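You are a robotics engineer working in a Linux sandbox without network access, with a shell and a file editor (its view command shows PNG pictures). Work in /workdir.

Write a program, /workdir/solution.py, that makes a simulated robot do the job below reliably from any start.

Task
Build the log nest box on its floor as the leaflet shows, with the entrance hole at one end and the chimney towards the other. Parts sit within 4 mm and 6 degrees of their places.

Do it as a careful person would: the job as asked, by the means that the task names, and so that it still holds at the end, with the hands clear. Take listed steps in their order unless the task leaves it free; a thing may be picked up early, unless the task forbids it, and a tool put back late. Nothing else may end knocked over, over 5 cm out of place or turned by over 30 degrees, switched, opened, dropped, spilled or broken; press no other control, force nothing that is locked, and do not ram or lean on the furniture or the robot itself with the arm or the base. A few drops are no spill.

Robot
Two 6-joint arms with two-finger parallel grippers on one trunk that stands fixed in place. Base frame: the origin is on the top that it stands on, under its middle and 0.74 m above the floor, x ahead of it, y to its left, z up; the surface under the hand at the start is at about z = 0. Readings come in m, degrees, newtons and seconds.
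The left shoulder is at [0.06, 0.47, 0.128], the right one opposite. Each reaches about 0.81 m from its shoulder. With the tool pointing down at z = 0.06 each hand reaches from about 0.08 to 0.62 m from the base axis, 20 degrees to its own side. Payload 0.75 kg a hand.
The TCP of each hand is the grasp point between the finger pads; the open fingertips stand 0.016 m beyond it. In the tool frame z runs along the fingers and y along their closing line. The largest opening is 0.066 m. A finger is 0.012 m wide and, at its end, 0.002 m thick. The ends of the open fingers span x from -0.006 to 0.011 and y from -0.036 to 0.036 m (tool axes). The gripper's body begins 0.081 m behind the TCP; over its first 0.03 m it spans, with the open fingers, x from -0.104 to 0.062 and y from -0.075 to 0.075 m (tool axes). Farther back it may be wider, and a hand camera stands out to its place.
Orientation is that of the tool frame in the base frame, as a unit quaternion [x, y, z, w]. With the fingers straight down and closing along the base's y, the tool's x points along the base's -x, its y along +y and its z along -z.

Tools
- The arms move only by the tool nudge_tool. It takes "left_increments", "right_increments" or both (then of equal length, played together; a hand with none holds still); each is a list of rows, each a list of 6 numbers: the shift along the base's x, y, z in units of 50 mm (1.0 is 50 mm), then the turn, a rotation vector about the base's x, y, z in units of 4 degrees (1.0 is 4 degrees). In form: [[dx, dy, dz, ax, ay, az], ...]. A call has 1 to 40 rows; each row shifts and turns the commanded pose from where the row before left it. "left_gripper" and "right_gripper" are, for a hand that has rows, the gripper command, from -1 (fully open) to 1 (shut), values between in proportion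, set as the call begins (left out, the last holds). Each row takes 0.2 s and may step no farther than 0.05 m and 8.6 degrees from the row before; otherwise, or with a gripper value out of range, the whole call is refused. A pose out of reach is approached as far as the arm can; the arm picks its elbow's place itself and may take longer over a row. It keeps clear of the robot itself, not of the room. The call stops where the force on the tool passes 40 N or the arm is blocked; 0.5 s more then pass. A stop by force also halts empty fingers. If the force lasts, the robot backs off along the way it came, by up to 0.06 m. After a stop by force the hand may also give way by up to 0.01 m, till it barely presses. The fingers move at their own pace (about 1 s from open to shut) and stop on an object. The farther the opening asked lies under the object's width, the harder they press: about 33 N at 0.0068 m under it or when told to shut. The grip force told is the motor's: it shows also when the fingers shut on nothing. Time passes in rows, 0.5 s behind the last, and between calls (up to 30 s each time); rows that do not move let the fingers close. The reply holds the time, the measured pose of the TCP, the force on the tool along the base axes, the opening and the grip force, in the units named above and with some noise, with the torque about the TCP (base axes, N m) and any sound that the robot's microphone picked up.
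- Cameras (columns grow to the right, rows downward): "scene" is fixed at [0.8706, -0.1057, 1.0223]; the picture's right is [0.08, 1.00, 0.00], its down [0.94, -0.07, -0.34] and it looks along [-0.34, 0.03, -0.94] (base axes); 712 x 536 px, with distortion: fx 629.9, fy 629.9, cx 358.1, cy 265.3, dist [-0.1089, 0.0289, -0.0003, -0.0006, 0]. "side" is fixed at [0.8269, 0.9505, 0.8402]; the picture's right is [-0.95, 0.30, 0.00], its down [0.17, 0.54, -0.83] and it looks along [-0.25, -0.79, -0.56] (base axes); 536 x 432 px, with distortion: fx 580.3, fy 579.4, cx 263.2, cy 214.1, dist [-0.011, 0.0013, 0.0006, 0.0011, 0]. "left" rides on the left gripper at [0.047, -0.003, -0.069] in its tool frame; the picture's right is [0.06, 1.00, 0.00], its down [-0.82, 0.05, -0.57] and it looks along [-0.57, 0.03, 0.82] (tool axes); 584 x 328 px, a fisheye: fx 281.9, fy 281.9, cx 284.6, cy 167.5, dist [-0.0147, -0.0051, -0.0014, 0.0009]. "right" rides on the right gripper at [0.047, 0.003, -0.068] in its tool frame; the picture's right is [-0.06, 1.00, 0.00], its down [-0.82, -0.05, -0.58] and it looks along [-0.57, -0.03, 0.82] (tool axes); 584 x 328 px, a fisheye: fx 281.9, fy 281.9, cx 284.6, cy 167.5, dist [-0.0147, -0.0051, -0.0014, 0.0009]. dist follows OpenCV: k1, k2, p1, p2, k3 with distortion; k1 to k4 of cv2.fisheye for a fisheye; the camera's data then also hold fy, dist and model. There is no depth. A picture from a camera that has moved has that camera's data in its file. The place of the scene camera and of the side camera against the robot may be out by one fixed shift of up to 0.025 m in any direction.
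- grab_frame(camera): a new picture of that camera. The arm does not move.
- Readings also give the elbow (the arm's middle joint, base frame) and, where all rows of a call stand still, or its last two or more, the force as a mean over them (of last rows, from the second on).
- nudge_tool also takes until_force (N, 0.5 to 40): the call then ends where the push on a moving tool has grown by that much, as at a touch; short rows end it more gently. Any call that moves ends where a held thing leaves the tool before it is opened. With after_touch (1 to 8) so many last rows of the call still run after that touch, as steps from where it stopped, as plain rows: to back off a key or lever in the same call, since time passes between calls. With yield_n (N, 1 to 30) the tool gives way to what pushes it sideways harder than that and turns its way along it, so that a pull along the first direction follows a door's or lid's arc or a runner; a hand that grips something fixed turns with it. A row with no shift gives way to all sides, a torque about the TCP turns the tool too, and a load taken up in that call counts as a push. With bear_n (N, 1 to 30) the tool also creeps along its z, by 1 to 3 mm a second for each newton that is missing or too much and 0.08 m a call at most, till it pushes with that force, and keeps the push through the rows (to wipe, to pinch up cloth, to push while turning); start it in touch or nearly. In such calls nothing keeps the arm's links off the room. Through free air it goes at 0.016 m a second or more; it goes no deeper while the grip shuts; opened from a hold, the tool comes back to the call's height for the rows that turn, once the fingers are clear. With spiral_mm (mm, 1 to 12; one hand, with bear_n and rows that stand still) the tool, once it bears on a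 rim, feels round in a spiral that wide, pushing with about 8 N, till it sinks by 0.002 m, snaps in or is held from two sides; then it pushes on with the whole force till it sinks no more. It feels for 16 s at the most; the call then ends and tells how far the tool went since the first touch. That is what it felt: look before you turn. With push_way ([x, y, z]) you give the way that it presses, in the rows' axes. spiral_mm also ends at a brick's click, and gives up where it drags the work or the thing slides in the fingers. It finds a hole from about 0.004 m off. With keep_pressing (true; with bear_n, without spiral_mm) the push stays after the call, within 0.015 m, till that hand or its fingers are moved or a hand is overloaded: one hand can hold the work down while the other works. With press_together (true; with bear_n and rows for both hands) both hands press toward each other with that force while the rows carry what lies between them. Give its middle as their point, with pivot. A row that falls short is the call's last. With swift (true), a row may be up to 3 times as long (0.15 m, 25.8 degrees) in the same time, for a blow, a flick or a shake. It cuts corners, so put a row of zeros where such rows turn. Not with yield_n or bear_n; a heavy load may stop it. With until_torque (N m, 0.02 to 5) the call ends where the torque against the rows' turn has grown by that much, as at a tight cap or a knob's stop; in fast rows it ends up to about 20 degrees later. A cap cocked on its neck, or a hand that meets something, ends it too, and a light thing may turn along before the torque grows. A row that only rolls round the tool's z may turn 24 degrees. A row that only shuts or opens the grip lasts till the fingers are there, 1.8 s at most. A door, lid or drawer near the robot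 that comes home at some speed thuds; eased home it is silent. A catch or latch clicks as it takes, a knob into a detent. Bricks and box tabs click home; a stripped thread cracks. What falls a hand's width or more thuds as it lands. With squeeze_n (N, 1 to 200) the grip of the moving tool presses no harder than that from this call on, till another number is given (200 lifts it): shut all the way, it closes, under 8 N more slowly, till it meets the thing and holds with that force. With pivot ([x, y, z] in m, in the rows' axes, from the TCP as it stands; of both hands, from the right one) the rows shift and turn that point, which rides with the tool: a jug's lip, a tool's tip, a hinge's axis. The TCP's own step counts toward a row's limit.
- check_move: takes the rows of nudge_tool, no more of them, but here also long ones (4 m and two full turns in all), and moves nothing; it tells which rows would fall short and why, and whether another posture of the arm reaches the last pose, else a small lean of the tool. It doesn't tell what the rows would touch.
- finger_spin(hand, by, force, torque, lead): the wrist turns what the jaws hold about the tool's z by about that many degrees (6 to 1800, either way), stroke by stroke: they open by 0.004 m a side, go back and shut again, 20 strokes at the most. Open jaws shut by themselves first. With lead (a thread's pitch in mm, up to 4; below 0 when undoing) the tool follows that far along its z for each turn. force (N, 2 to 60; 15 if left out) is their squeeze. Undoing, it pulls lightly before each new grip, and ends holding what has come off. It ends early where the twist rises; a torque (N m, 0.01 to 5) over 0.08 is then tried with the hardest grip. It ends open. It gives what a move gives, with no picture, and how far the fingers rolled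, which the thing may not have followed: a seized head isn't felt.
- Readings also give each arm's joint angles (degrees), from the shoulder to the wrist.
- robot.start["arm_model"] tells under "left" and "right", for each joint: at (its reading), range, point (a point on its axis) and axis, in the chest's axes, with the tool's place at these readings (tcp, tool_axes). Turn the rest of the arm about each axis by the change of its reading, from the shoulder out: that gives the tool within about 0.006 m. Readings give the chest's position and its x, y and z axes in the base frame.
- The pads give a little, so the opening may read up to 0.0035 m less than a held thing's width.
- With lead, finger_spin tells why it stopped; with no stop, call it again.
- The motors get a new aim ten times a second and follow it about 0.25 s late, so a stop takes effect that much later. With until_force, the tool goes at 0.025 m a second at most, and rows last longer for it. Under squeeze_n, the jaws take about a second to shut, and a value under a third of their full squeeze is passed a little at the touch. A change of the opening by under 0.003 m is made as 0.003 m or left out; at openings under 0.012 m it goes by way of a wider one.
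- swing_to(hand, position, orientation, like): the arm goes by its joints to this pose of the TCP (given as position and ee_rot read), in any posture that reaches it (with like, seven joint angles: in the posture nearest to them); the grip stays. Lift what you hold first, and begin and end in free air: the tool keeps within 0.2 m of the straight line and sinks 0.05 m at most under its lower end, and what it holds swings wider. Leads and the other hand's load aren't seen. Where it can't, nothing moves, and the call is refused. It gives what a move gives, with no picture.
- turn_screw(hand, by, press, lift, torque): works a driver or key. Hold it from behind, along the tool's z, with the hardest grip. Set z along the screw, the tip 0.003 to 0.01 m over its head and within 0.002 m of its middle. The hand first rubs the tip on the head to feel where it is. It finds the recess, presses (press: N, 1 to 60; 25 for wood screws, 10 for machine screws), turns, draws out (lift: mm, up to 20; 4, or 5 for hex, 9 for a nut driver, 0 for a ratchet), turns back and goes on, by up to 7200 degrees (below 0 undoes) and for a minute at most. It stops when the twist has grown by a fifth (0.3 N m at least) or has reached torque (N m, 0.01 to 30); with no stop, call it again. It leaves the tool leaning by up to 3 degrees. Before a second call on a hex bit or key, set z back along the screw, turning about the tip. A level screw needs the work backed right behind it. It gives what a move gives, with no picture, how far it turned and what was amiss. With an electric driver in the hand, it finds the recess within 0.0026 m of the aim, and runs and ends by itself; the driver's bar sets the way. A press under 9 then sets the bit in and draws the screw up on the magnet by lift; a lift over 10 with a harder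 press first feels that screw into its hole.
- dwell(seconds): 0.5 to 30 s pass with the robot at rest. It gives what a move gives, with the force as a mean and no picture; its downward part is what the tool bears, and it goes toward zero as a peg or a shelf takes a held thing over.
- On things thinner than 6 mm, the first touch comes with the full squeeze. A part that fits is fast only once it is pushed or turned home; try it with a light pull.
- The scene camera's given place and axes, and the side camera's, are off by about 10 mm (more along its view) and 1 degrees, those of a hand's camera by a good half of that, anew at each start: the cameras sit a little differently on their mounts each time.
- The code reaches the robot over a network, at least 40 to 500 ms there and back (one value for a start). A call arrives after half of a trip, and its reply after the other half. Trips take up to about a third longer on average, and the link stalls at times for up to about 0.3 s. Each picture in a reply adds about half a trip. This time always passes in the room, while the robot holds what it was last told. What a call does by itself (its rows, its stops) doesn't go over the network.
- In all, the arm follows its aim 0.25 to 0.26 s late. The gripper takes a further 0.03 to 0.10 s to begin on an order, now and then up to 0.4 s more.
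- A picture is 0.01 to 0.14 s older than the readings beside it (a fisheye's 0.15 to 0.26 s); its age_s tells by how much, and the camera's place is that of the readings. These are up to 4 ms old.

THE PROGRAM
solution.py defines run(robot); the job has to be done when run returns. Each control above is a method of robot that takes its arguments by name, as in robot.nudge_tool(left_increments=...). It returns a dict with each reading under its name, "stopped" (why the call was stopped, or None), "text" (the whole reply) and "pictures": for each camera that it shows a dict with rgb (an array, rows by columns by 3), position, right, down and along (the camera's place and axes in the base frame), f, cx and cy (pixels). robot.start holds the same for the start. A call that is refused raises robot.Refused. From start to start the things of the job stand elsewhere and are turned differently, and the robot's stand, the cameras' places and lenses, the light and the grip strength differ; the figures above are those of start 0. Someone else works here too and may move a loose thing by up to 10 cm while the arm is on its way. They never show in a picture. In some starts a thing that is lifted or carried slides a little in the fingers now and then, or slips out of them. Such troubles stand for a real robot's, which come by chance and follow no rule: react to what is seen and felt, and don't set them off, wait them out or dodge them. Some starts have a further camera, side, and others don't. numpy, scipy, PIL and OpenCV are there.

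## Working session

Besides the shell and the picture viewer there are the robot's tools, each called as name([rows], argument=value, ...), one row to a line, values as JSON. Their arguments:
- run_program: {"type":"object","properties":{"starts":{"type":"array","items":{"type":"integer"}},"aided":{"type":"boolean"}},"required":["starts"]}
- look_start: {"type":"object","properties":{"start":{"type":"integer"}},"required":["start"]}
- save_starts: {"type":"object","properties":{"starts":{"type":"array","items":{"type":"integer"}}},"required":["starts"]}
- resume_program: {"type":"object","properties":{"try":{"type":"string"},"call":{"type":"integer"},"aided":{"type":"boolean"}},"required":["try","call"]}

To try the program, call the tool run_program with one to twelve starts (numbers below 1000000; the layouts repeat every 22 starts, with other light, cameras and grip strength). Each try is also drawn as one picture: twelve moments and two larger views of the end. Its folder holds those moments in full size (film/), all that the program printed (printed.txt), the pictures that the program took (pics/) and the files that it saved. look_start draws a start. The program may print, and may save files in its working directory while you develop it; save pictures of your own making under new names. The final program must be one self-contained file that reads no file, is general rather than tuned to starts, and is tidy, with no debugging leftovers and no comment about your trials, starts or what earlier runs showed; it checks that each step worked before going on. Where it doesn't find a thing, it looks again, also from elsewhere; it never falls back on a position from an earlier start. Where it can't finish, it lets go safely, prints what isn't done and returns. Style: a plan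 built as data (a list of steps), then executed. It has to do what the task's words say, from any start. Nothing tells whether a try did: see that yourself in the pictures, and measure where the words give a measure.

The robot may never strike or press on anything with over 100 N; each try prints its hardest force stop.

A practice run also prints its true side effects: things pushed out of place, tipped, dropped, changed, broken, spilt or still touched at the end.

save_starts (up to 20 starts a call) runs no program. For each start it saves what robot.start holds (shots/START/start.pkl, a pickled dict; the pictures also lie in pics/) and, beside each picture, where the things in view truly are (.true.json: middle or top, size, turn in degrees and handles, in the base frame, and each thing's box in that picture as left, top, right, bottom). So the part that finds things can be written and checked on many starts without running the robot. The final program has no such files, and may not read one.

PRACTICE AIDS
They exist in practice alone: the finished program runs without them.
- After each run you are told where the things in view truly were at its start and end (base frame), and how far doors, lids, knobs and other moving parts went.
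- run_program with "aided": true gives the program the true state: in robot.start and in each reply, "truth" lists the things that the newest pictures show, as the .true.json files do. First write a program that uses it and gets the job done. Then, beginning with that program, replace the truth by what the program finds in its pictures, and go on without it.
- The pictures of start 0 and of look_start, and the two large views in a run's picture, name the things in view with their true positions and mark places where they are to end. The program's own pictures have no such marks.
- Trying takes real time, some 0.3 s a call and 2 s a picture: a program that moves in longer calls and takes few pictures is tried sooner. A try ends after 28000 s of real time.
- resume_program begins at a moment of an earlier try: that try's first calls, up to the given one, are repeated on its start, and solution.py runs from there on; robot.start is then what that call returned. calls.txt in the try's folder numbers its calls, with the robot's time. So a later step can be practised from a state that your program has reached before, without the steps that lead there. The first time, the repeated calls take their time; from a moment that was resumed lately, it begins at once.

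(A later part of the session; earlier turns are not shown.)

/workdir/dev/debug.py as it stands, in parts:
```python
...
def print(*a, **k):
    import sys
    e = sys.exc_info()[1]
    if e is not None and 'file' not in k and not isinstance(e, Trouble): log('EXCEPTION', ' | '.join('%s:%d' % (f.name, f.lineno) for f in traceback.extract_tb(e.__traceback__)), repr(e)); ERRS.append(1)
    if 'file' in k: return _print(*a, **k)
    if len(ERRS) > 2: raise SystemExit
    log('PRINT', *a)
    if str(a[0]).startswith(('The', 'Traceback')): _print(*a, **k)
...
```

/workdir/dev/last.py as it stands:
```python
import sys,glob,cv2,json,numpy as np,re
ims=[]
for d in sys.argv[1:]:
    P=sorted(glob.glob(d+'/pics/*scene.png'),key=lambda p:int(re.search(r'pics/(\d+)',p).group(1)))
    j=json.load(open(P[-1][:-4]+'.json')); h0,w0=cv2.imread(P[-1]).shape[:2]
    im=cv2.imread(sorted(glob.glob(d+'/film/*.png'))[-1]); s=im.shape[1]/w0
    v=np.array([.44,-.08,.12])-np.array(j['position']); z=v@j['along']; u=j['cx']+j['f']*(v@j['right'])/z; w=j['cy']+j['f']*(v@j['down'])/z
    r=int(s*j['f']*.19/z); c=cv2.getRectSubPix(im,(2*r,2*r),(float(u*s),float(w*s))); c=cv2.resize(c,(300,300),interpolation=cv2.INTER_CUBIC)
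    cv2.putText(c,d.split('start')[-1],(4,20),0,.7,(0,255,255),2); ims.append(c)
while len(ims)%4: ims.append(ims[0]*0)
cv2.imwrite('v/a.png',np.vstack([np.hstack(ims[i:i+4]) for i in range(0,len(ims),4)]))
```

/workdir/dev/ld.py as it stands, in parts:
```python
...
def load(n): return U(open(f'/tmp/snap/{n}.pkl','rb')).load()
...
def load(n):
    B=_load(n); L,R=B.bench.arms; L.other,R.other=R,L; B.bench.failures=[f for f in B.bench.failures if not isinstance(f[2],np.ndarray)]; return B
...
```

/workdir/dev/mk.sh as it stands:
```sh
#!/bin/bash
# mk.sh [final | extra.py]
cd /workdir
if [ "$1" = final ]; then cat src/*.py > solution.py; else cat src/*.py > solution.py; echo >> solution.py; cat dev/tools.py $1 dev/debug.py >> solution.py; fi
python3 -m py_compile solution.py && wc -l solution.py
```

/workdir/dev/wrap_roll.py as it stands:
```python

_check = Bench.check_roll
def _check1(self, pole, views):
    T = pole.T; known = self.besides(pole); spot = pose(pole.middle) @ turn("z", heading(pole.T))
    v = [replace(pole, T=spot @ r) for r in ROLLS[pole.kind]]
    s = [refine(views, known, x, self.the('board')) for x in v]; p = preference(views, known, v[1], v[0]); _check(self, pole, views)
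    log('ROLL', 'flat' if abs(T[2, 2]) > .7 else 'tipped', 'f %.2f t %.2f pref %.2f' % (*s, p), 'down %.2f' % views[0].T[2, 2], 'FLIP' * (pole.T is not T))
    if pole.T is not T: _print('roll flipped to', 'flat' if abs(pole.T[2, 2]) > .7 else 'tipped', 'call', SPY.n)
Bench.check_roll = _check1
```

```bash
cd /workdir; cat dev/p4.py; echo ------; cat dev/u8.py; echo ------; cat dev/fake.py; echo -----; cat dev/tools.py; grep -n '"leaflet"\|"floor"\|"board"' -A3 src/b_shapes.py | head -40
```

```text
# smoke test of hook + draw_out on the kinematic stand-in
src=open('/workdir/dev/u8.py').read().replace("    try: left=len(B.build())","""    p=b.the('ridge pole'); F=b.the('floor'); p.T=shift(F.T[0,3]-.028,F.T[1,3]+.113,.0196)@turn('z',4); p.doubt=SURE
    do=B.draw_out
    B.draw_out=lambda *a:print("draw_out",a[0].kind,a[1].side) or do(*a)
    try: left=len(B.build())""")
exec(src)
------
# dry run of the planner with perfect perception
exec(open('/workdir/dev/fake.py').read())
import traceback
class Good: poor=False; doubtful=False; good=True; expected=100
def dry(n,verbose):
    r=Fake(n); B=Builder(r); b=B.bench
    for a in b.arms: a.sag_and_play=lambda q:(0,0); a.aim=a.inverse_kinematics(r.T[a.side]); a.learn_drag=lambda *k:None
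    def survey():
        b.first_sight('scene')
        raw=json.load(open(f'shots/{n}/pics/000_scene.true.json'))['things']
        tr=truth_things(raw); f=[t for t in tr if t.kind=='floor'][0]; d=f.T[:3,3]-b.the('floor').T[:3,3]
        keep=[t for t in b.things if t.kind in('board','leaflet','roof','chimney') or n==20 and 'gable' in t.kind]
        if n==20: tr=[t for t in tr if 'gable' not in t.kind]
        for t in keep: t.T=shift(d[0],d[1])@t.T
        b.things=keep+tr; b.close_up=View(r.start['pictures']['left'])
        for k in b.missing: b.missing[k]=0
        for arm in b.arms: arm.move(arm.raised(arm.q, 80 * MM), b.parked(arm), opening=FULL_WIDTH)
    b.survey=survey; b.glance=lambda:None; b.inspect=lambda:None
    class S(dict):
        def __missing__(s,k): return Good
    b.look=lambda *a:S()
    def watched(arm):
        def move(*goals,**k):
            import sys as _s; who=_s._getframe(1).f_code.co_name; worst=[1,1]
            if who=='travel':
                for a,c in zip((arm.q,)+goals,goals):
                    for q in np.linspace(a,c,8):
                        worst[0]=min(worst[0],clearance(arm.body(q)+arm.cargo(q),arm.other.body()+arm.other.cargo(),.03))
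                if worst[0]<.014: out.append('NEAR%.0f'%(worst[0]*1e3)); cnt['near%.0f'%(worst[0]*1e3)]+=1
            Arm.move(arm,*goals,**k)
        arm.move=move
    for a in b.arms: watched(a)
    so=Arm.set_opening
    tk=B.take; out=[]; cnt=collections.Counter()
    def take(arm,thing,g,op):
        h=b.holder(thing); h and out.append('gap%.0f'%(1e3*clearance(gripper(inverse(h.grip),h.thickness),gripper(g.T,op))))
        arm.set_opening=lambda w,**k:so(arm,w or g.thickness-.002); p=apply(g.T,PINCH); z=g.T[:3,2]; cnt['hand' if b.holder(thing) else 'pick']+=1
        out.append('%s%s%s(%d,%d) o%d l%d c%d w%d'%('>' if b.holder(thing) else '',arm.side[0].upper(),thing.kind[:3],*thing.T[:2,3]*1e3,p[0]*1e3,round(np.arctan2(z[0],-z[2])/DEG),round(np.arcsin(z[1])/DEG),op*1e3)); tk(arm,thing,g,op)
    B.take=take
    B.lower=lambda arm,T,*a,**k:arm.move(arm.joints_for(T@inverse(arm.grip)))
    co=B.carry_out
    def carry(st):
        t1=time.time()
        try: co(st)
        except Trouble as e:
            cnt['trouble']+=1
            print(n,'TROUBLE',st.stage,e,out[-2:],[f.name for f in traceback.extract_tb(e.__traceback__)][1:])
            if cnt['trouble']>1: raise KeyboardInterrupt
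            raise
        if verbose: print(st.stage,st in B.done,out,'%.1fs'%(time.time()-t1),r.n,int(r.t)); out.clear()
    B.carry_out=carry
    t=time.time(); left='?'
    import os
    FROM=int(os.environ.get('FROM',0))
    if FROM:
        B.prepare()
        for st in PLAN:
            if st.stage<FROM:
                th=[x for x in b.loose() if x.kind==st.kind][0]; th.T=b.the('floor').T@st.place; th.doubt=SEATED
                b.built[th]=next(p for o,p in B.done.items() if o.stage==st.on); B.done[st]=th
    try: left=len(B.build())
    except KeyboardInterrupt: pass
    print(n,'left',left,dict(cnt),*(out if FROM else []),'cpu %.0f'%(time.time()-t),'sim',int(r.t),flush=True); return B
import os
if os.environ.get('ALONG'): GRASPS['roof']=grasps('roof',[(a,82) for a in eval(os.environ['ALONG'])],28)
for n in sys.argv[1:]: B=dry(int(n),len(sys.argv)==2)
------
# kinematic stand-in for planner tests: no pictures
exec(open('/workdir/dev/lib.py').read())
class Fake:
    class Refused(Exception): pass
    def __init__(s,n):
        s.start=pickle.load(open(f'/workdir/shots/{n}/start.pkl','rb')); s.r=dict(s.start); s.n=0; s.t=0
        s.T={h:pose(s.r[h+'_position'],Rotation.from_quat(s.r[h+'_ee_rot']).as_matrix()) for h in('left','right')}
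        s.arm={h:Arm(s,h) for h in s.T}
    def nudge_tool(s,**k):
        s.n+=1
        for h in s.T:
            for row in k.get(h+'_increments',[]):
                row=np.array(row); assert np.linalg.norm(row[:3])<=1 and np.linalg.norm(row[3:])*4<=8.6; s.T[h]=moved(s.T[h],row*np.repeat([.05,4*DEG],3)); s.t+=.2
            s.r[h+'_position']=s.T[h][:3,3]; s.r[h+'_ee_rot']=Rotation.from_matrix(s.T[h][:3,:3]).as_quat()
            a=s.arm[h]; s.r[h+'_joint angles']=np.insert((a.inverse_kinematics(s.T[h])-a.zeros)*a.signs/DEG,2,0)
            if h+'_gripper' in k: s.r[h+'_width']=.033*(1-k[h+'_gripper'])
        s.t+=.5
        return s.r
    def grab_frame(s,camera): return s.start
-----
KIND={'nest box floor':'floor','notched log':'log'}
def truth_things(lst):
    out=[]
    for t in lst:
        k=KIND.get(t['name'],t['name'])
        if k not in SHAPES: continue
        T=pose(t['centre'])@turn('z',t['yaw']+(90 if k in('floor','ridge pole') else 0))
        if k=='floor': T=T@shift(z=-.015)
        if 'gable' in k: T[2,3]=t['foot_top_z'][0]
        out.append(Thing(k,T)); out[-1].raw=t
    return out
def overlay(view,things,scale=1.5,reach=2,gamma=.7,blind=None):
    im=(255*np.clip(view.image[...,::-1]/255,0,1)**gamma).astype(np.uint8); im=cv2.resize(im,None,fx=scale,fy=scale,interpolation=cv2.INTER_CUBIC)
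    if things:
        L=view.outline(things,3,None,*([blind] if blind else [])); o,t=view.measure(L,reach)
        for p,a,b in zip(L.pixel,o,t): cv2.circle(im,tuple(np.round(((p+.5)*scale-.5)*16).astype(int)),10,(0,255,0) if b>0 and abs(a)<1.2 else (255,255,0) if b>0 else (255,0,255),-1,cv2.LINE_AA,4)
    return im
def tile(ims,nc,path='/workdir/v/a.png'):
    h=max(i.shape[0] for i in ims); w=max(i.shape[1] for i in ims); ims=[np.pad(i,((0,h-i.shape[0]),(0,w-i.shape[1]),(0,0))) for i in ims]
    while len(ims)%nc: ims.append(ims[0]*0)
    cv2.imwrite(path,np.vstack([np.hstack(ims[i:i+nc]) for i in range(0,len(ims),nc)]))
def six(g): return g*([1e3]*3+[1/DEG]*3)
118:        "board": [(BOARD, block(-169, 169, -439, 439, 0, 12))],
119:        "leaflet": [(WHITE, prism([(-2, 3), (-167, 240), (-168, 239), (-3, 2.5)], 1, -215, 215)),
120-                    (HIDDEN, prism([(-16, 0), (-167, 215), (-190, 0)], 1, -195, 195))],
121:        "floor": [(PLANK, block(-93.4, 93.4, -93.4, 93.4, 0, 17.6))] + sills,
122-        "log": log,
123-        "plain gable": gable,
124-        "entrance gable": gable + ring,
```

```bash
cd /workdir; python3 dev/last.py runs/033_*; ls shots | tr '\n' ' '; grep -h -o '"nest box floor"[^}]*' shots/*/pics/000_scene.true.json 2>/dev/null | head -3; cat shots/0/pics/*scene.true.json | head -c 600
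```

```text
0 1 10 11 12 13 14 15 16 17 18 19 2 20 21 22 23 24 25 26 27 28 29 3 30 31 32 33 34 35 36 37 38 39 4 5 6 7 8 9 "nest box floor", "centre": [0.44, -0.07, 0.027], "size": [0.188, 0.188, 0.03], "yaw": 90.0, "tilt": 0, "foot_top_z": [0.012, 0.042], "box": [313, 155, 431, 266]
"nest box floor", "centre": [0.44, -0.07, 0.027], "size": [0.188, 0.188, 0.03], "yaw": 90.0, "tilt": 0, "foot_top_z": [0.012, 0.042], "box": [277, 211, 376, 304]
"nest box floor", "centre": [0.44, -0.07, 0.027], "size": [0.188, 0.188, 0.03], "yaw": 90.0, "tilt": 0, "foot_top_z": [0.012, 0.042], "box": [330, 250, 447, 345]
{"time_s": 0.0, "things": [{"name": "nest box floor", "centre": [0.44, -0.07, 0.027], "size": [0.188, 0.188, 0.03], "yaw": 90.0, "tilt": 0, "foot_top_z": [0.012, 0.042], "box": [313, 155, 431, 266]}, {"name": "notched log", "centre": [0.572, -0.215, 0.024], "size": [0.166, 0.022, 0.023], "yaw": 180.0, "tilt": 0, "foot_top_z": [0.012, 0.035], "box": [281, 240, 299, 339]}, {"name": "notched log", "centre": [0.572, -0.268, 0.024], "size": [0.166, 0.022, 0.023], "yaw": 180.0, "tilt": 0, "foot_top_z": [0.012, 0.035], "box": [250, 242, 267, 342]}, {"name": "notched log", "centre": [0.572, -0.321, 0.
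```

```bash
cd /workdir; cat > dev/y4.py <<'E'
import json,glob,sys
for d in sorted(glob.glob('shots/*'),key=lambda d:int(d[6:])):
    if int(d[6:])<int(sys.argv[1]): continue
    T=json.load(open(d+'/pics/000_scene.true.json'))['things']
    print(d[6:],*['%s(%d,%d,%d|%d)'%(t['name'][:3],*[round(1e3*c) for c in t['centre']],t['yaw']) for t in T if 'log' not in t['name']])
E
python3 dev/y4.py 0
```

```text
0 nes(440,-70,27|90) ent(585,130,50|90) pla(343,-354,50|84) rid(430,122,20|90)
1 nes(440,-70,27|90) ent(553,275,50|-92) pla(350,-295,50|90) rid(430,122,20|90)
2 nes(428,-69,27|179) ent(585,130,50|90) pla(350,-295,50|90) rid(430,122,20|90)
3 nes(439,-69,27|91) ent(564,312,50|-77) pla(300,-360,46|-151) rid(425,123,20|91)
4 nes(440,-70,27|90) ent(570,152,50|-76) pla(350,-295,50|90) rid(430,122,20|90)
5 nes(440,-70,27|90) ent(558,153,50|-85) pla(350,-295,50|90) rid(430,122,20|90)
6 nes(435,-77,27|91) ent(577,125,50|91) pla(331,-352,50|-88) rid(422,114,20|91)
7 nes(440,-70,27|90) ent(585,130,50|90) pla(350,-295,50|90) rid(430,122,20|90)
8 nes(440,-70,27|90) ent(585,130,50|90) pla(350,-295,50|90) rid(430,122,20|90)
9 nes(440,-70,27|90) ent(585,130,50|90) pla(335,-385,50|-82) rid(430,122,20|90)
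10 nes(440,-70,27|90) ent(587,143,50|102) pla(350,-295,50|90) rid(430,122,20|90)
11 nes(417,-65,27|1) ent(585,130,50|90) pla(292,-377,38|102) rid(430,122,20|90)
12 nes(440,-70,27|90) ent(585,130,50|90) pla(351,-400,50|100) rid(430,122,20|90)
13 nes(440,-70,27|90) ent(585,130,50|90) pla(350,-295,50|90) rid(430,122,20|90)
14 nes(439,-72,27|91) ent(615,324,50|-110) pla(353,-299,50|91) rid(426,120,20|91)
15 nes(440,-70,27|90) ent(585,130,50|90) pla(350,-295,50|90) rid(430,122,20|90)
16 nes(432,-118,27|90) ent(577,82,50|90) pla(338,-379,50|87) rid(422,74,20|90)
17 nes(437,-68,27|91) ent(578,134,50|91) pla(351,-295,50|91) rid(423,123,20|91)
18 nes(440,-70,27|90) ent(585,130,50|90) pla(350,-295,50|90) rid(430,122,20|90)
19 nes(440,-70,27|90) ent(585,130,50|90) pla(345,-273,50|76) rid(430,122,20|90)
20 nes(440,-70,27|90) ent(555,131,50|-93) pla(259,-362,11|-109) rid(430,122,20|90)
21 nes(440,-70,27|90) ent(585,130,50|90) pla(350,-295,50|90) rid(430,122,20|90)
22 nes(440,-70,27|90) ent(585,130,50|90) pla(343,-354,50|84) rid(430,122,20|90)
23 nes(440,-70,27|90) ent(553,275,50|-92) pla(350,-295,50|90) rid(430,122,20|90)
24 nes(428,-69,27|179) ent(585,130,50|90) pla(350,-295,50|90) rid(430,122,20|90)
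25 nes(439,-69,27|91) ent(564,312,50|-77) pla(300,-360,46|-151) rid(425,123,20|91)
26 nes(440,-70,27|90) ent(570,152,50|-76) pla(350,-295,50|90) rid(430,122,20|90)
27 nes(440,-70,27|90) ent(558,153,50|-85) pla(350,-295,50|90) rid(430,122,20|90)
28 nes(435,-77,27|91) ent(577,125,50|91) pla(331,-352,50|-88) rid(422,115,20|91)
29 nes(440,-70,27|90) ent(585,130,50|90) pla(350,-295,50|90) rid(430,122,20|90)
30 nes(440,-70,27|90) ent(585,130,50|90) pla(350,-295,50|90) rid(430,122,20|90)
31 nes(440,-70,27|90) ent(585,130,50|90) pla(335,-385,50|-82) rid(430,122,20|90)
32 nes(440,-70,27|90) ent(587,143,50|102) pla(350,-295,50|90) rid(430,122,20|90)
33 nes(417,-65,27|1) ent(585,130,50|90) pla(292,-377,38|102) rid(430,122,20|90)
34 nes(440,-70,27|90) ent(585,130,50|90) pla(351,-400,50|100) rid(430,122,20|90)
35 nes(440,-70,27|90) ent(585,130,50|90) pla(350,-295,50|90) rid(430,122,20|90)
36 nes(439,-72,27|91) ent(615,324,50|-110) pla(353,-299,50|91) rid(426,120,20|91)
37 nes(440,-70,27|90) ent(585,130,50|90) pla(350,-295,50|90) rid(430,122,20|90)
38 nes(432,-118,27|90) ent(577,82,50|90) pla(338,-379,50|87) rid(422,74,20|90)
39 nes(437,-68,27|91) ent(578,134,50|91) pla(351,-295,50|91) rid(423,124,20|91)
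```

save_starts(starts=[178,187,184,177,168,156,165,200,201,202,203,204,205,206,207,208,209,210,211,212])

```text
shots/178: start.pkl, pics/000_scene.true.json, pics/000_right.true.json, pics/000_left.true.json, pics/000_side.true.json
shots/187: start.pkl, pics/000_scene.true.json, pics/000_right.true.json, pics/000_left.true.json, pics/000_side.true.json
shots/184: start.pkl, pics/000_scene.true.json, pics/000_right.true.json, pics/000_left.true.json, pics/000_side.true.json
shots/177: start.pkl, pics/000_scene.true.json, pics/000_right.true.json, pics/000_left.true.json, pics/000_side.true.json
shots/168: start.pkl, pics/000_scene.true.json, pics/000_right.true.json, pics/000_left.true.json, pics/000_side.true.json
shots/156: start.pkl, pics/000_scene.true.json, pics/000_right.true.json, pics/000_left.true.json, pics/000_side.true.json
shots/165: start.pkl, pics/000_scene.true.json, pics/000_right.true.json, pics/000_left.true.json, pics/000_side.true.json
shots/200: start.pkl, pics/000_scene.true.json, pics/000_right.true.json, pics/000_left.true.json, pics/000_side.true.json
shots/201: start.pkl, pics/000_scene.true.json, pics/000_right.true.json, pics/000_left.true.json, pics/000_side.true.json
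shots/202: start.pkl, pics/000_scene.true.json, pics/000_right.true.json, pics/000_left.true.json, pics/000_side.true.json
shots/203: start.pkl, pics/000_scene.true.json, pics/000_right.true.json, pics/000_left.true.json, pics/000_side.true.json
shots/204: start.pkl, pics/000_scene.true.json, pics/000_right.true.json, pics/000_left.true.json, pics/000_side.true.json
shots/205: start.pkl, pics/000_scene.true.json, pics/000_right.true.json, pics/000_left.true.json, pics/000_side.true.json
shots/206: start.pkl, pics/000_scene.true.json, pics/000_right.true.json, pics/000_left.true.json, pics/000_side.true.json
shots/207: start.pkl, pics/000_scene.true.json, pics/000_right.true.json, pics/000_left.true.json, pics/000_side.true.json
shots/208: start.pkl, pics/000_scene.true.json, pics/000_right.true.json, pics/000_left.true.json, pics/000_side.true.json
shots/209: start.pkl, pics/000_scene.true.json, pics/000_right.true.json, pics/000_left.true.json, pics/000_side.true.json
shots/210: start.pkl, pics/000_scene.true.json, pics/000_right.true.json, pics/000_left.true.json, pics/000_side.true.json
shots/211: start.pkl, pics/000_scene.true.json, pics/000_right.true.json, pics/000_left.true.json, pics/000_side.true.json
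shots/212: start.pkl, pics/000_scene.true.json, pics/000_right.true.json, pics/000_left.true.json, pics/000_side.true.json
```

View /workdir/v/a.png

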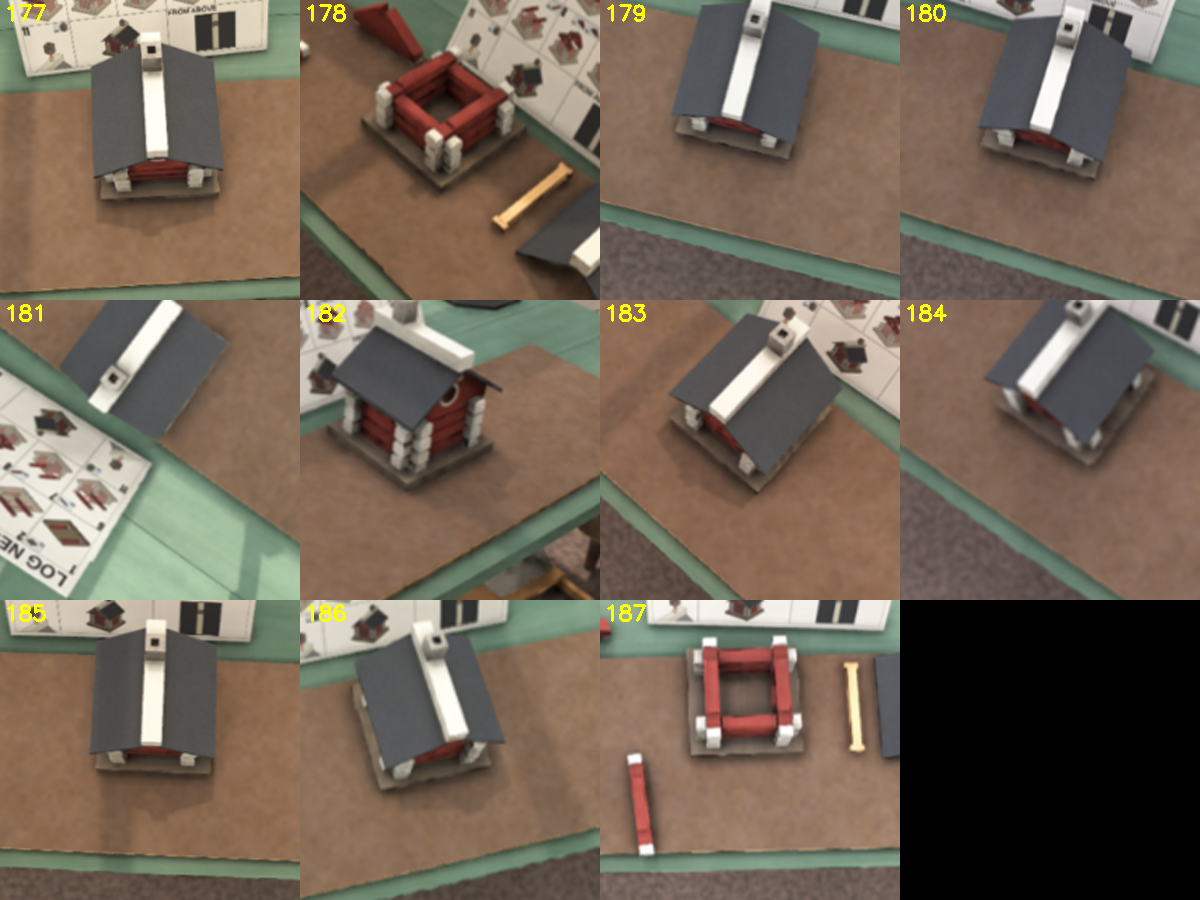

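```bash
cd /workdir; export OMP_NUM_THREADS=1; bash dev/mk.sh >/dev/null; head -5 dev/lib.py; (timeout 400 python3 dev/u8.py 178 > /tmp/a.txt 2>&1 &  timeout 400 python3 dev/u8.py 187 > /tmp/b.txt 2>&1; wait); cat /tmp/a.txt /tmp/b.txt | cut -c1-200; for r in 020_start112 021_start134 020_start121 021_start143 028_start156 029_start165 030_start165; do echo $r $(grep -E "clear_away|put_down" runs/$r/log.txt | cut -c1-60 | tr '\n' ';'); done
```

```text
import glob,pickle,json,sys,time
for f in sorted(glob.glob('/workdir/src/*.py')): exec(compile(open(f).read(),f,'exec'))
exec(open('/workdir/dev/tools.py').read())
np.set_printoptions(linewidth=220,suppress=True,precision=2)
2 True ['Rlog(430,67) o0 l-11 c-24 w39'] 1.6s 13 33
2 True ['Rlog(585,-70) o-16 l40 c0 w46'] 1.5s 24 55
3 True ['Rlog(572,-215) o0 l-10 c0 w46'] 1.3s 35 74
3 True ['Rlog(640,-70) o-16 l32 c-21 w33'] 1.3s 45 88
4 True ['Rlog(403,-295) o0 l-10 c12 w39'] 2.4s 55 106
4 True ['Rlog(455,-295) o0 l-10 c0 w46'] 1.4s 66 126
5 True ['Rlog(572,-268) o0 l0 c0 w46'] 1.2s 76 146
5 True ['Rlog(572,-321) o0 l-10 c0 w46'] 1.3s 87 165
6 True ['Rlog(572,-374) o0 l0 c0 w46'] 1.6s 98 188
6 True ['Rlog(572,-427) o0 l-20 c0 w46'] 1.8s 109 211
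7 True ['Rlog(572,-480) o0 l0 c0 w46'] 1.8s 119 229
7 False ['Lent(585,130) o0 l-40 c0 w46'] 2.1s 129 244
7 True ['Llog(640,130) o32 l-41 c-9 w46'] 1.9s 140 264
8 True ['Lent(485,483) o-23 l30 c0 w46', 'gap21', '>Rent(369,0) o23 l-30 c0 w46'] 5.2s 161 323
8 True ['Rpla(350,-295) o0 l30 c0 w46'] 1.8s 171 345
9 True ['Lrid(430,122) o0 l-40 c0 w40'] 3.9s 183 375
10 True ['Lroo(431,264) o0 l-40 c0 w52'] 2.8s 194 398
11 True ['Lchi(649,312) o0 l40 c0 w49'] 2.2s 205 423
178 left 0 {'pick': 18, 'hand': 1} cpu 49 sim 423
2 True ['Rlog(430,67) o0 l-31 c-10 w46'] 1.0s 12 28
2 True ['Rlog(585,-70) o-32 l40 c0 w46'] 1.7s 23 54
3 True ['Rlog(572,-215) o0 l-10 c0 w46'] 1.2s 33 73
3 True ['Rlog(640,-70) o-16 l32 c-21 w39'] 1.4s 44 91
4 True ['Rlog(455,-295) o0 l0 c0 w46'] 1.4s 55 112
4 True ['Rlog(572,-268) o0 l-10 c0 w46'] 1.4s 66 134
5 True ['Rlog(375,-323) o0 l0 c0 w46'] 1.4s 76 150
5 True ['Rlog(572,-321) o0 l-10 c0 w46'] 1.8s 87 170
6 True ['Rlog(572,-374) o0 l0 c0 w46'] 1.8s 98 192
6 True ['Rlog(572,-427) o0 l-20 c0 w46'] 2.0s 109 215
7 True ['Rlog(572,-480) o0 l0 c0 w46'] 1.7s 120 235
7 False ['Lent(585,130) o0 l-40 c0 w46'] 2.3s 130 251
7 True ['Llog(640,130) o16 l-41 c-9 w46'] 2.3s 141 273
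8 True ['Lent(486,489) o-23 l30 c0 w46', 'gap21', '>Rent(370,0) o23 l-30 c0 w46'] 5.5s 162 333
8 True ['Rpla(292,-377) o0 l-20 c0 w46'] 1.9s 173 355
9 True ['Lrid(430,122) o-12 l-40 c0 w40'] 5.4s 187 393
10 True ['Lroo(432,260) o0 l-40 c0 w52'] 3.3s 200 430
11 True ['Lchi(563,262) o0 l-40 c0 w49'] 2.3s 212 460
187 left 0 {'pick': 18, 'hand': 1} cpu 52 sim 460
020_start112 [371 724s] > clear_away entrance gable;[380 744s] > put_down left ;
021_start134 [388 775s] > clear_away entrance gable;[397 795s] > put_down left ;
020_start121 [410 676s] > clear_away entrance gable;[420 698s] > put_down left ;[630 1026s] > put_down left;[684 1111s] > put_down left;[748 1207s] > put_down left;[820 1315s] > put_down left;
021_start143 [365 637s] > clear_away entrance gable;[375 657s] > put_down left ;
028_start156 [363 705s] > clear_away entrance gable;[371 725s] > put_down left ;[515 1048s] > put_down left;
029_start165 [403 539s] > clear_away entrance gable;[412 554s] > put_down left ;[566 813s] > put_down right;
030_start165 [360 488s] > clear_away entrance gable;[369 504s] > put_down left ;[539 761s] > put_down right;
```

```bash
cd /workdir; for s in 178 187; do d=runs/033_start$s; ls $d/pics/*.png | sed 's/.*pics\///; s/.png//' | sort -n | awk -F_ '$1>300{printf "%s%s ", $1, substr($2,1,2)} END {print ""}'; tail -52 $d/calls.txt | awk '{printf "%s:%s:%s ", $1,$2,substr($4,1,1)} END {print ""}'; done; cat src/d_finding.py | sed -n 1,115p
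```

```text
301le 302sc 303sc 305ri 307ri 311ri 313ri 314le 315sc 317ri 318le 319sc 321ri 322le 323sc 325ri 326le 327sc 330ri 331le 332sc 333sc 335ri 337ri 340sc 342le 344le 348le 350le 356le 357sc 359le 361le 366le 369le 370ri 372sc 374le 375ri 376sc 378le 379ri 380sc 383le 384ri 385sc 386sc 390sc 391sc 392sc 393sc 394sc 395sc 396sc 397sc 398sc 399sc 400sc 401sc 402sc 403sc 404sc 
325:596.0:n 326:598.4:n 327:599.6:n 328:601.9:n 329:602.2:g 330:602.9:g 331:608.2:n 332:608.6:g 333:610.9:n 334:611.2:g 335:613.1:n 336:616.0:n 337:617.4:n 338:619.7:n 339:620.0:g 340:627.4:n 341:634.1:n 342:634.4:g 343:634.9:g 344:635.4:g 345:638.5:n 346:638.9:g 347:639.4:g 348:639.9:g 349:644.0:n 350:644.3:g 351:644.8:g 352:645.3:g 353:648.4:n 354:650.6:n 355:651.0:g 356:651.5:g 357:652.0:g 358:653.8:g 359:657.4:n 360:664.1:n 361:670.1:n 362:670.5:g 363:673.1:g 364:676.0:g 365:679.0:g 366:682.0:g 367:684.8:g 368:687.9:g 369:690.7:g 370:693.8:g 371:696.8:g 372:699.5:g 373:702.7:g 374:705.5:g 375:708.6:g 376:711.6:g 
302ri 306ri 307le 308sc 310ri 311le 312sc 314ri 315le 316sc 319ri 320le 321sc 322sc 324le 326le 330le 332le 338le 339sc 341le 343le 347le 352le 353ri 354sc 356le 357ri 358sc 360le 361ri 362sc 364le 365ri 366sc 369le 370ri 371sc 372sc 376sc 377sc 378sc 379sc 380sc 381sc 382sc 383sc 384sc 385sc 386sc 387sc 388sc 389sc 390sc 
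310:531.0:g 311:531.6:g 312:538.2:n 313:538.7:g 314:540.8:n 315:541.0:g 316:543.3:n 317:544.6:n 318:546.8:n 319:547.1:g 320:554.5:n 321:563.6:n 322:566.2:n 323:566.5:g 324:567.0:g 325:567.4:g 326:570.7:n 327:571.0:g 328:571.4:g 329:571.9:g 330:576.7:n 331:577.0:g 332:577.4:g 333:577.8:g 334:581.6:n 335:581.8:g 336:582.2:g 337:582.6:g 338:585.8:n 339:588.0:n 340:588.3:g 341:588.7:g 342:589.1:g 343:591.6:g 344:596.1:n 345:603.3:n 346:609.2:n 347:609.5:g 348:612.5:g 349:616.0:g 350:619.2:g 351:622.4:g 352:625.6:g 353:628.7:g 354:631.8:g 355:634.8:g 356:638.4:g 357:642.0:g 358:645.3:g 359:648.9:g 360:652.5:g 361:655.9:g 


# ---------------------------------------------------------------- finding things in a picture

BOARD_TOP = 12 * MM
FEET = {"log": 0.8 * MM, "ridge pole": 0.4 * MM}
CELL = 3 * MM
AREA = np.stack(np.meshgrid(np.arange(0.06, 0.86, CELL), np.arange(-0.8, 0.8, CELL), indexing="ij"), -1)

# The ways in which each kind of thing can lie.
UPRIGHT, TIPPED = np.eye(4), turn("x", 90)
RESTS = {kind: [UPRIGHT] for kind in ("board", "leaflet", "floor", "roof")}
RESTS.update({kind: [UPRIGHT, TIPPED] for kind in ("log", "plain gable", "entrance gable", "ridge pole", "chimney")})
ROLLS = {"log": [UPRIGHT, TIPPED], "ridge pole": [UPRIGHT, TIPPED], "chimney": [UPRIGHT, TIPPED, turn("y", 90)]}
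FIXTURES = "board", "leaflet", "floor"


def white_balance(rgb):
    """The gains that give the board, seen round the red parts, its usual colour."""
    rgb = cv2.blur(rgb.astype(np.float32), (3, 3))
    red = cv2.morphologyEx(np.uint8(rgb[..., 0] > 1.75 * rgb[..., 1] + 8), cv2.MORPH_OPEN, np.ones((4, 4)))
    away = cv2.distanceTransform(1 - red, cv2.DIST_L2, 3)
    around = rgb[(away > 6) & (away < 16)]
    around = around[(around[:, 0] > 1.08 * around[:, 1]) & (around[:, 0] < 1.6 * around[:, 1])]
    return BOARD_RGB / np.median(around, axis=0) if len(around) > 200 else np.ones(3)


def levelled(T):
    """The pose after the least turn that sets one of its axes upright."""
    axis = T[:3, np.abs(T[2, :3]).argmax()]
    hinge = np.cross(axis, (0, 0, np.sign(axis[2])))
    return moved(T, [0, 0, 0, *unit(hinge) * np.arcsin(np.linalg.norm(hinge))])


def lay(thing, board):
    """Lowers a thing on to the board or the table. Tells whether it is sure to lie level there."""
    corners = apply(thing.T, thing.shape.corners)
    on_board = np.zeros(9, bool)
    if board is not None and thing.kind != "board":
        local = apply(inverse(board.T), np.vstack([corners, thing.middle]))
        on_board = (np.abs(local[:, :2]) < board.shape.high[:2]).all(1)
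    thing.T = shift(z=BOARD_TOP * on_board[-1] + FEET.get(thing.kind, 0) - corners[:, 2].min()) @ thing.T
    level = on_board.all() or not on_board.any() or thing.kind in ("floor", "leaflet")
    thing.doubt = spread((10, 10, 0.3), (0.15, 0.15, 5)) if level else spread((10, 10, 3), (2, 2, 5))
    return level


def over_table(points, board):
    """Whether points are over the table, whose far edge runs just beyond the board."""
    away = points[..., :2] - board.middle[:2]
    return (away[..., 0] < 0.22) & (np.abs(away[..., 1]) < 0.7)


def probes(kind, rest):
    """Groups of points on a lying thing that show one colour, and groups beside it that lack its main colour."""
    thing = Thing(kind, rest)
    corners = apply(rest, thing.shape.corners)
    low, high = corners.min(0), corners.max(0)
    xs, ys = (np.linspace(a + 4 * MM, b - 4 * MM, int(np.clip((b - a) / (6 * MM), 3, 25)) | 1)
              for a, b in zip(low[:2], high[:2]))
    eye = np.array([0, 0, 100.0])
    rays = unit(np.array([(x, y, 0) for x in xs for y in ys]) - eye)
    depth, colours, owner = cast([thing], eye, rays)
    points = (eye + rays * depth[:, None] + (0, 0, BOARD_TOP * (kind not in ("board", "leaflet")) - low[2]))[owner == 0]
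    colours = colours[owner == 0]
    groups = [(colour, True, points[(colours == colour) & ((points[:, 0] > 0) == half)])
              for colour in set(colours) if colour < ANY for half in (False, True)]
    main = np.bincount(colours[colours < ANY]).argmax()
    for outward in np.vstack([np.eye(3)[:2], -np.eye(3)[:2]]):
        rim = points[points @ outward > (points @ outward).max() - MM]
        groups.append((main, False, rim + outward * (12 * MM + (high - low).max() / 60)))
    most = 18 if (high - low).max() < 0.3 else 90
    return [(colour, shows, np.random.default_rng(0).permutation(group)[:most if shows else most // 3])
            for colour, shows, group in groups if len(group)]


def sightings(view, known, kind, rest, board):
    """Poses at which the colours that the known things leave unexplained suit this kind of thing, best first."""
    *_, colour, owner = view.render(known, (0, 0), view.size, 2)
    explained = (owner >= 0) & (colour != BOARD) | np.isin(colour, (FINGER, HIDDEN))
    taken = cv2.resize(np.float32(explained), tuple(view.size))
    groups, margin, maps = probes(kind, rest), int(0.55 / CELL), {}

    def seen_from_above(colour, level):
        if (colour, level) not in maps:
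            pixels = view.pixels(np.dstack([AREA, np.full(AREA.shape[:2], level * 6 * MM)]))
            free = (1 - sample(taken, pixels)) * view.holds(pixels)
            seen = free * sample(view.map(colour), pixels) + (1 - free) * 0.2
            maps[colour, level] = np.pad(seen, margin, constant_values=0.2)
        return maps[colour, level]

    rows, columns = AREA.shape[:2]
    score, yaw = np.zeros((2, rows, columns), np.float32)
    for degrees in range(-30, 31, 3) if kind == "leaflet" else range(-180, 180, 5):
        product = 1.0
        for colour, shows, points in groups:
            cells = np.round(apply(turn("z", degrees), points) / (CELL, CELL, 6 * MM)).astype(int) + (margin, margin, 0)
            mean = sum(seen_from_above(colour, k)[i:i + rows, j:j + columns] for i, j, k in cells) / len(cells)
            product *= mean if shows else 1 - 0.7 * mean
        yaw[product > score] = degrees
        score = np.maximum(score, product)
    score **= 1 / (len(groups) - 4)
    if board is not None:
        outside = (np.abs((AREA - board.T[:2, 3]) @ board.T[:2, :2]) - board.shape.high[:2]).max(2)
        score *= np.clip(1.2 - outside / 0.3, 0, 1) * over_table(AREA, board)
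    while score.max() > 0.15:
        i, j = np.unravel_index(score.argmax(), score.shape)
        yield shift(*AREA[i, j]) @ turn("z", yaw[i, j]) @ rest
        score[max(i - 6, 0):i + 7, max(j - 6, 0):j + 7] = 0


def suitability(rgb, colours):
    return np.where(colours == ANY, 0.35, likeness(rgb, colours, 0.3))
```

```bash
cd /workdir; bash dev/mk.sh dev/wrap_roll.py; sed -n '/^_print, ERRS/,$p' solution.py | cut -c1-200
```

```text
2539 solution.py
_print, ERRS = print, []
def print(*a, **k):
    import sys
    e = sys.exc_info()[1]
    if e is not None and 'file' not in k and not isinstance(e, Trouble): log('EXCEPTION', ' | '.join('%s:%d' % (f.name, f.lineno) for f in traceback.extract_tb(e.__traceback__)), repr(e)); ERRS.append
    if 'file' in k: return _print(*a, **k)
    if len(ERRS) > 2: raise SystemExit
    log('PRINT', *a)
    if str(a[0]).startswith(('The', 'Traceback')): _print(*a, **k)
_examine = Bench.examine
def examine(self, thing):
    T = thing.T; r = _examine(self, thing); log('examine', thing.kind, r, six(gap(thing.T, T)), 'at', thing.middle * 1e3, 'zz', thing.T[2, :3] * 10); return r
Bench.examine = examine
_tell = Bench.tell_apart
def tell_apart(self, thing, views):
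    e = dict(self.evidence); k = thing.kind; T = thing.T; _tell(self, thing, views)
    if e != self.evidence: log('evidence', k, {m: round(float(v), 2) for m, v in self.evidence.items()}, 'FLIP' * bool(k != thing.kind or distance(T, thing.T)[1] > 90))
Bench.tell_apart = tell_apart
START = int(os.getcwd().split('start')[-1]) if 'start' in os.getcwd() else 0
DICE, DROPS = np.random.default_rng(START), []
_travel = Bench.travel
def travel(self, arm, goal, opening=None, make_room=True):
    if 500000 <= START < 600000 and arm.load and len(DROPS) < 5 and DICE.random() < .2:
        way = self.way(arm, goal, opening)
        if way and self.apart(arm, goal) > .035:
            way = [arm.q] + way; k = int(np.argmax([np.abs(b - a)[[0, 2, 5]].sum() for a, b in zip(way, way[1:])]))
            arm.move(*way[1:k + 1], way[k] + DICE.uniform(.1, 1) * (way[k + 1] - way[k]))
            DROPS.append(1); log('HOOK DROP', arm.load.kind, arm.load.middle * 1e3)
            arm.set_opening(min(arm.thickness + .012, FULL_WIDTH)); arm.set_opening(0); raise Trouble('hook drop')
    return _travel(self, arm, goal, opening, make_room)
Bench.travel = travel
_run = run
def run(robot):
    global SPY
    SPY = Spy(robot)
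    try: _run(SPY); SPY.grab_frame(camera='scene'); report(BUILDER.bench)
    except SystemExit: _print('exceptions')
    except Exception: print(traceback.format_exc()[-900:]); log(traceback.format_exc())
    pickle.dump((robot.start, SPY.tape), open('tape.pkl', 'wb'))
```

run_program(starts=[178,187,184], aided=false)

```text
start 178: the program ran to its end; ended at 1348 s after 714 calls; force stops 0; side effects: none; picture: runs/035_start178/film.png
truly, at the start (base frame, m): nest box floor middle [0.428, -0.069, 0.027], turned 179.0 degrees; notched log middle [0.572, -0.215, 0.024], turned 180.0 degrees; notched log middle [0.572, -0.268, 0.024], turned 180.0 degrees; notched log middle [0.572, -0.321, 0.024], turned 180.0 degrees; notched log middle [0.572, -0.374, 0.024], turned 180.0 degrees; notched log middle [0.572, -0.427, 0.024], turned 180.0 degrees; notched log middle [0.572, -0.48, 0.024], turned 180.0 degrees; notched log middle [0.455, -0.295, 0.024], turned 90.0 degrees; notched log middle [0.403, -0.295, 0.024], turned 90.0 degrees; notched log middle [0.64, -0.07, 0.024], turned 90.0 degrees; notched log middle [0.585, -0.07, 0.024], turned 90.0 degrees; notched log middle [0.64, 0.13, 0.024], turned 90.0 degrees; notched log middle [0.43, 0.067, 0.024], turned 180.0 degrees; entrance gable middle [0.585, 0.13, 0.05], turned 90.0 degrees; plain gable middle [0.35, -0.295, 0.05], turned 90.0 degrees; ridge pole middle [0.43, 0.122, 0.02], turned 90.0 degrees
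truly, at the end (base frame, m): nest box floor middle [0.428, -0.069, 0.027], turned 179.0 degrees; notched log middle [0.373, -0.068, 0.054], turned -91.0 degrees; notched log middle [0.372, -0.067, 0.078], turned -91.0 degrees; notched log middle [0.485, -0.069, 0.078], turned -91.0 degrees; notched log middle [0.427, -0.124, 0.09], turned 179.0 degrees; notched log middle [0.429, -0.012, 0.09], turned 179.0 degrees; notched log middle [0.372, -0.068, 0.101], turned -91.0 degrees; notched log middle [0.429, -0.012, 0.066], turned 179.0 degrees; notched log middle [0.428, -0.124, 0.066], turned -1.0 degrees; notched log middle [0.485, -0.07, 0.054], turned 89.0 degrees; notched log middle [0.43, -0.013, 0.042], turned -1.0 degrees; notched log middle [0.484, -0.07, 0.101], turned 89.0 degrees; notched log middle [0.428, -0.125, 0.042], turned 179.0 degrees; entrance gable middle [0.427, -0.125, 0.14], turned 179.0 degrees; plain gable middle [0.429, -0.013, 0.14], turned -1.0 degrees; ridge pole middle [0.428, -0.07, 0.169], turned -1.0 degrees
The nest box is built. No part is seen more than 4.1 mm beside its place.

start 187: the program ran to its end; ended at 1286 s after 690 calls; force stops 0; side effects: none; picture: runs/035_start187/film.png
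truly, at the start (base frame, m): nest box floor middle [0.417, -0.065, 0.027], turned 1.0 degrees; notched log middle [0.572, -0.215, 0.024], turned -180.0 degrees; notched log middle [0.572, -0.268, 0.024], turned -180.0 degrees; notched log middle [0.572, -0.321, 0.024], turned -180.0 degrees; notched log middle [0.572, -0.374, 0.024], turned -180.0 degrees; notched log middle [0.572, -0.427, 0.024], turned -180.0 degrees; notched log middle [0.572, -0.48, 0.024], turned -180.0 degrees; notched log middle [0.455, -0.295, 0.024], turned 90.0 degrees; notched log middle [0.375, -0.323, 0.024], turned -104.0 degrees; notched log middle [0.64, -0.07, 0.024], turned 90.0 degrees; notched log middle [0.585, -0.07, 0.024], turned 90.0 degrees; notched log middle [0.64, 0.13, 0.024], turned 90.0 degrees; notched log middle [0.43, 0.067, 0.024], turned -180.0 degrees; entrance gable middle [0.585, 0.13, 0.05], turned 90.0 degrees; plain gable middle [0.292, -0.377, 0.038], turned 102.0 degrees; ridge pole middle [0.43, 0.122, 0.02], turned 90.0 degrees
truly, at the end (base frame, m): nest box floor middle [0.417, -0.065, 0.027], turned 1.0 degrees; notched log middle [0.362, -0.066, 0.054], turned -89.0 degrees; notched log middle [0.417, -0.009, 0.066], turned -179.0 degrees; notched log middle [0.474, -0.064, 0.078], turned -89.0 degrees; notched log middle [0.419, -0.121, 0.09], turned -179.0 degrees; notched log middle [0.418, -0.009, 0.09], turned -179.0 degrees; notched log middle [0.363, -0.065, 0.101], turned -89.0 degrees; notched log middle [0.419, -0.121, 0.066], turned 1.0 degrees; notched log middle [0.362, -0.066, 0.078], turned -89.0 degrees; notched log middle [0.474, -0.064, 0.054], turned 91.0 degrees; notched log middle [0.417, -0.009, 0.042], turned -179.0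 degrees; notched log middle [0.475, -0.063, 0.101], turned 91.0 degrees; notched log middle [0.419, -0.121, 0.042], turned -179.0 degrees; entrance gable middle [0.42, -0.12, 0.14], turned -179.0 degrees; plain gable middle [0.418, -0.008, 0.14], turned -179.0 degrees; ridge pole middle [0.419, -0.065, 0.169], turned 1.0 degrees
The nest box is built. No part is seen more than 2.4 mm beside its place.

start 184: the program ran to its end; ended at 1155 s after 725 calls; force stops 0; side effects: none; picture: runs/035_start184/film.png
truly, at the start (base frame, m): nest box floor middle [0.44, -0.07, 0.027], turned 90.0 degrees; notched log middle [0.572, -0.215, 0.024], turned 180.0 degrees; notched log middle [0.572, -0.268, 0.024], turned 180.0 degrees; notched log middle [0.572, -0.321, 0.024], turned 180.0 degrees; notched log middle [0.572, -0.374, 0.024], turned 180.0 degrees; notched log middle [0.558, -0.411, 0.024], turned -1.0 degrees; notched log middle [0.607, -0.455, 0.024], turned 178.0 degrees; notched log middle [0.462, -0.276, 0.024], turned 90.0 degrees; notched log middle [0.403, -0.295, 0.024], turned 90.0 degrees; notched log middle [0.64, -0.07, 0.024], turned 90.0 degrees; notched log middle [0.585, -0.07, 0.024], turned 90.0 degrees; notched log middle [0.64, 0.13, 0.024], turned 90.0 degrees; notched log middle [0.43, 0.067, 0.024], turned 180.0 degrees; entrance gable middle [0.585, 0.13, 0.05], turned 90.0 degrees; plain gable middle [0.35, -0.295, 0.05], turned 90.0 degrees; ridge pole middle [0.43, 0.122, 0.02], turned 90.0 degrees
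truly, at the end (base frame, m): nest box floor middle [0.44, -0.07, 0.027], turned 90.0 degrees; notched log middle [0.441, -0.126, 0.054], turned 180.0 degrees; notched log middle [0.441, -0.127, 0.078], turned -180.0 degrees; notched log middle [0.441, -0.015, 0.078], turned 0.0 degrees; notched log middle [0.497, -0.071, 0.09], turned -90.0 degrees; notched log middle [0.385, -0.071, 0.09], turned -90.0 degrees; notched log middle [0.441, -0.127, 0.101], turned 180.0 degrees; notched log middle [0.497, -0.07, 0.066], turned 90.0 degrees; notched log middle [0.385, -0.07, 0.066], turned 90.0 degrees; notched log middle [0.441, -0.014, 0.054], turned 180.0 degrees; notched log middle [0.384, -0.07, 0.042], turned 90.0 degrees; notched log middle [0.441, -0.015, 0.101], turned 180.0 degrees; notched log middle [0.496, -0.071, 0.042], turned 90.0 degrees; entrance gable middle [0.497, -0.071, 0.14], turned 90.0 degrees; plain gable middle [0.384, -0.071, 0.14], turned 90.0 degrees; ridge pole middle [0.442, -0.071, 0.169], turned -90.0 degrees
The nest box is built. No part is seen more than 4.4 mm beside its place.
```

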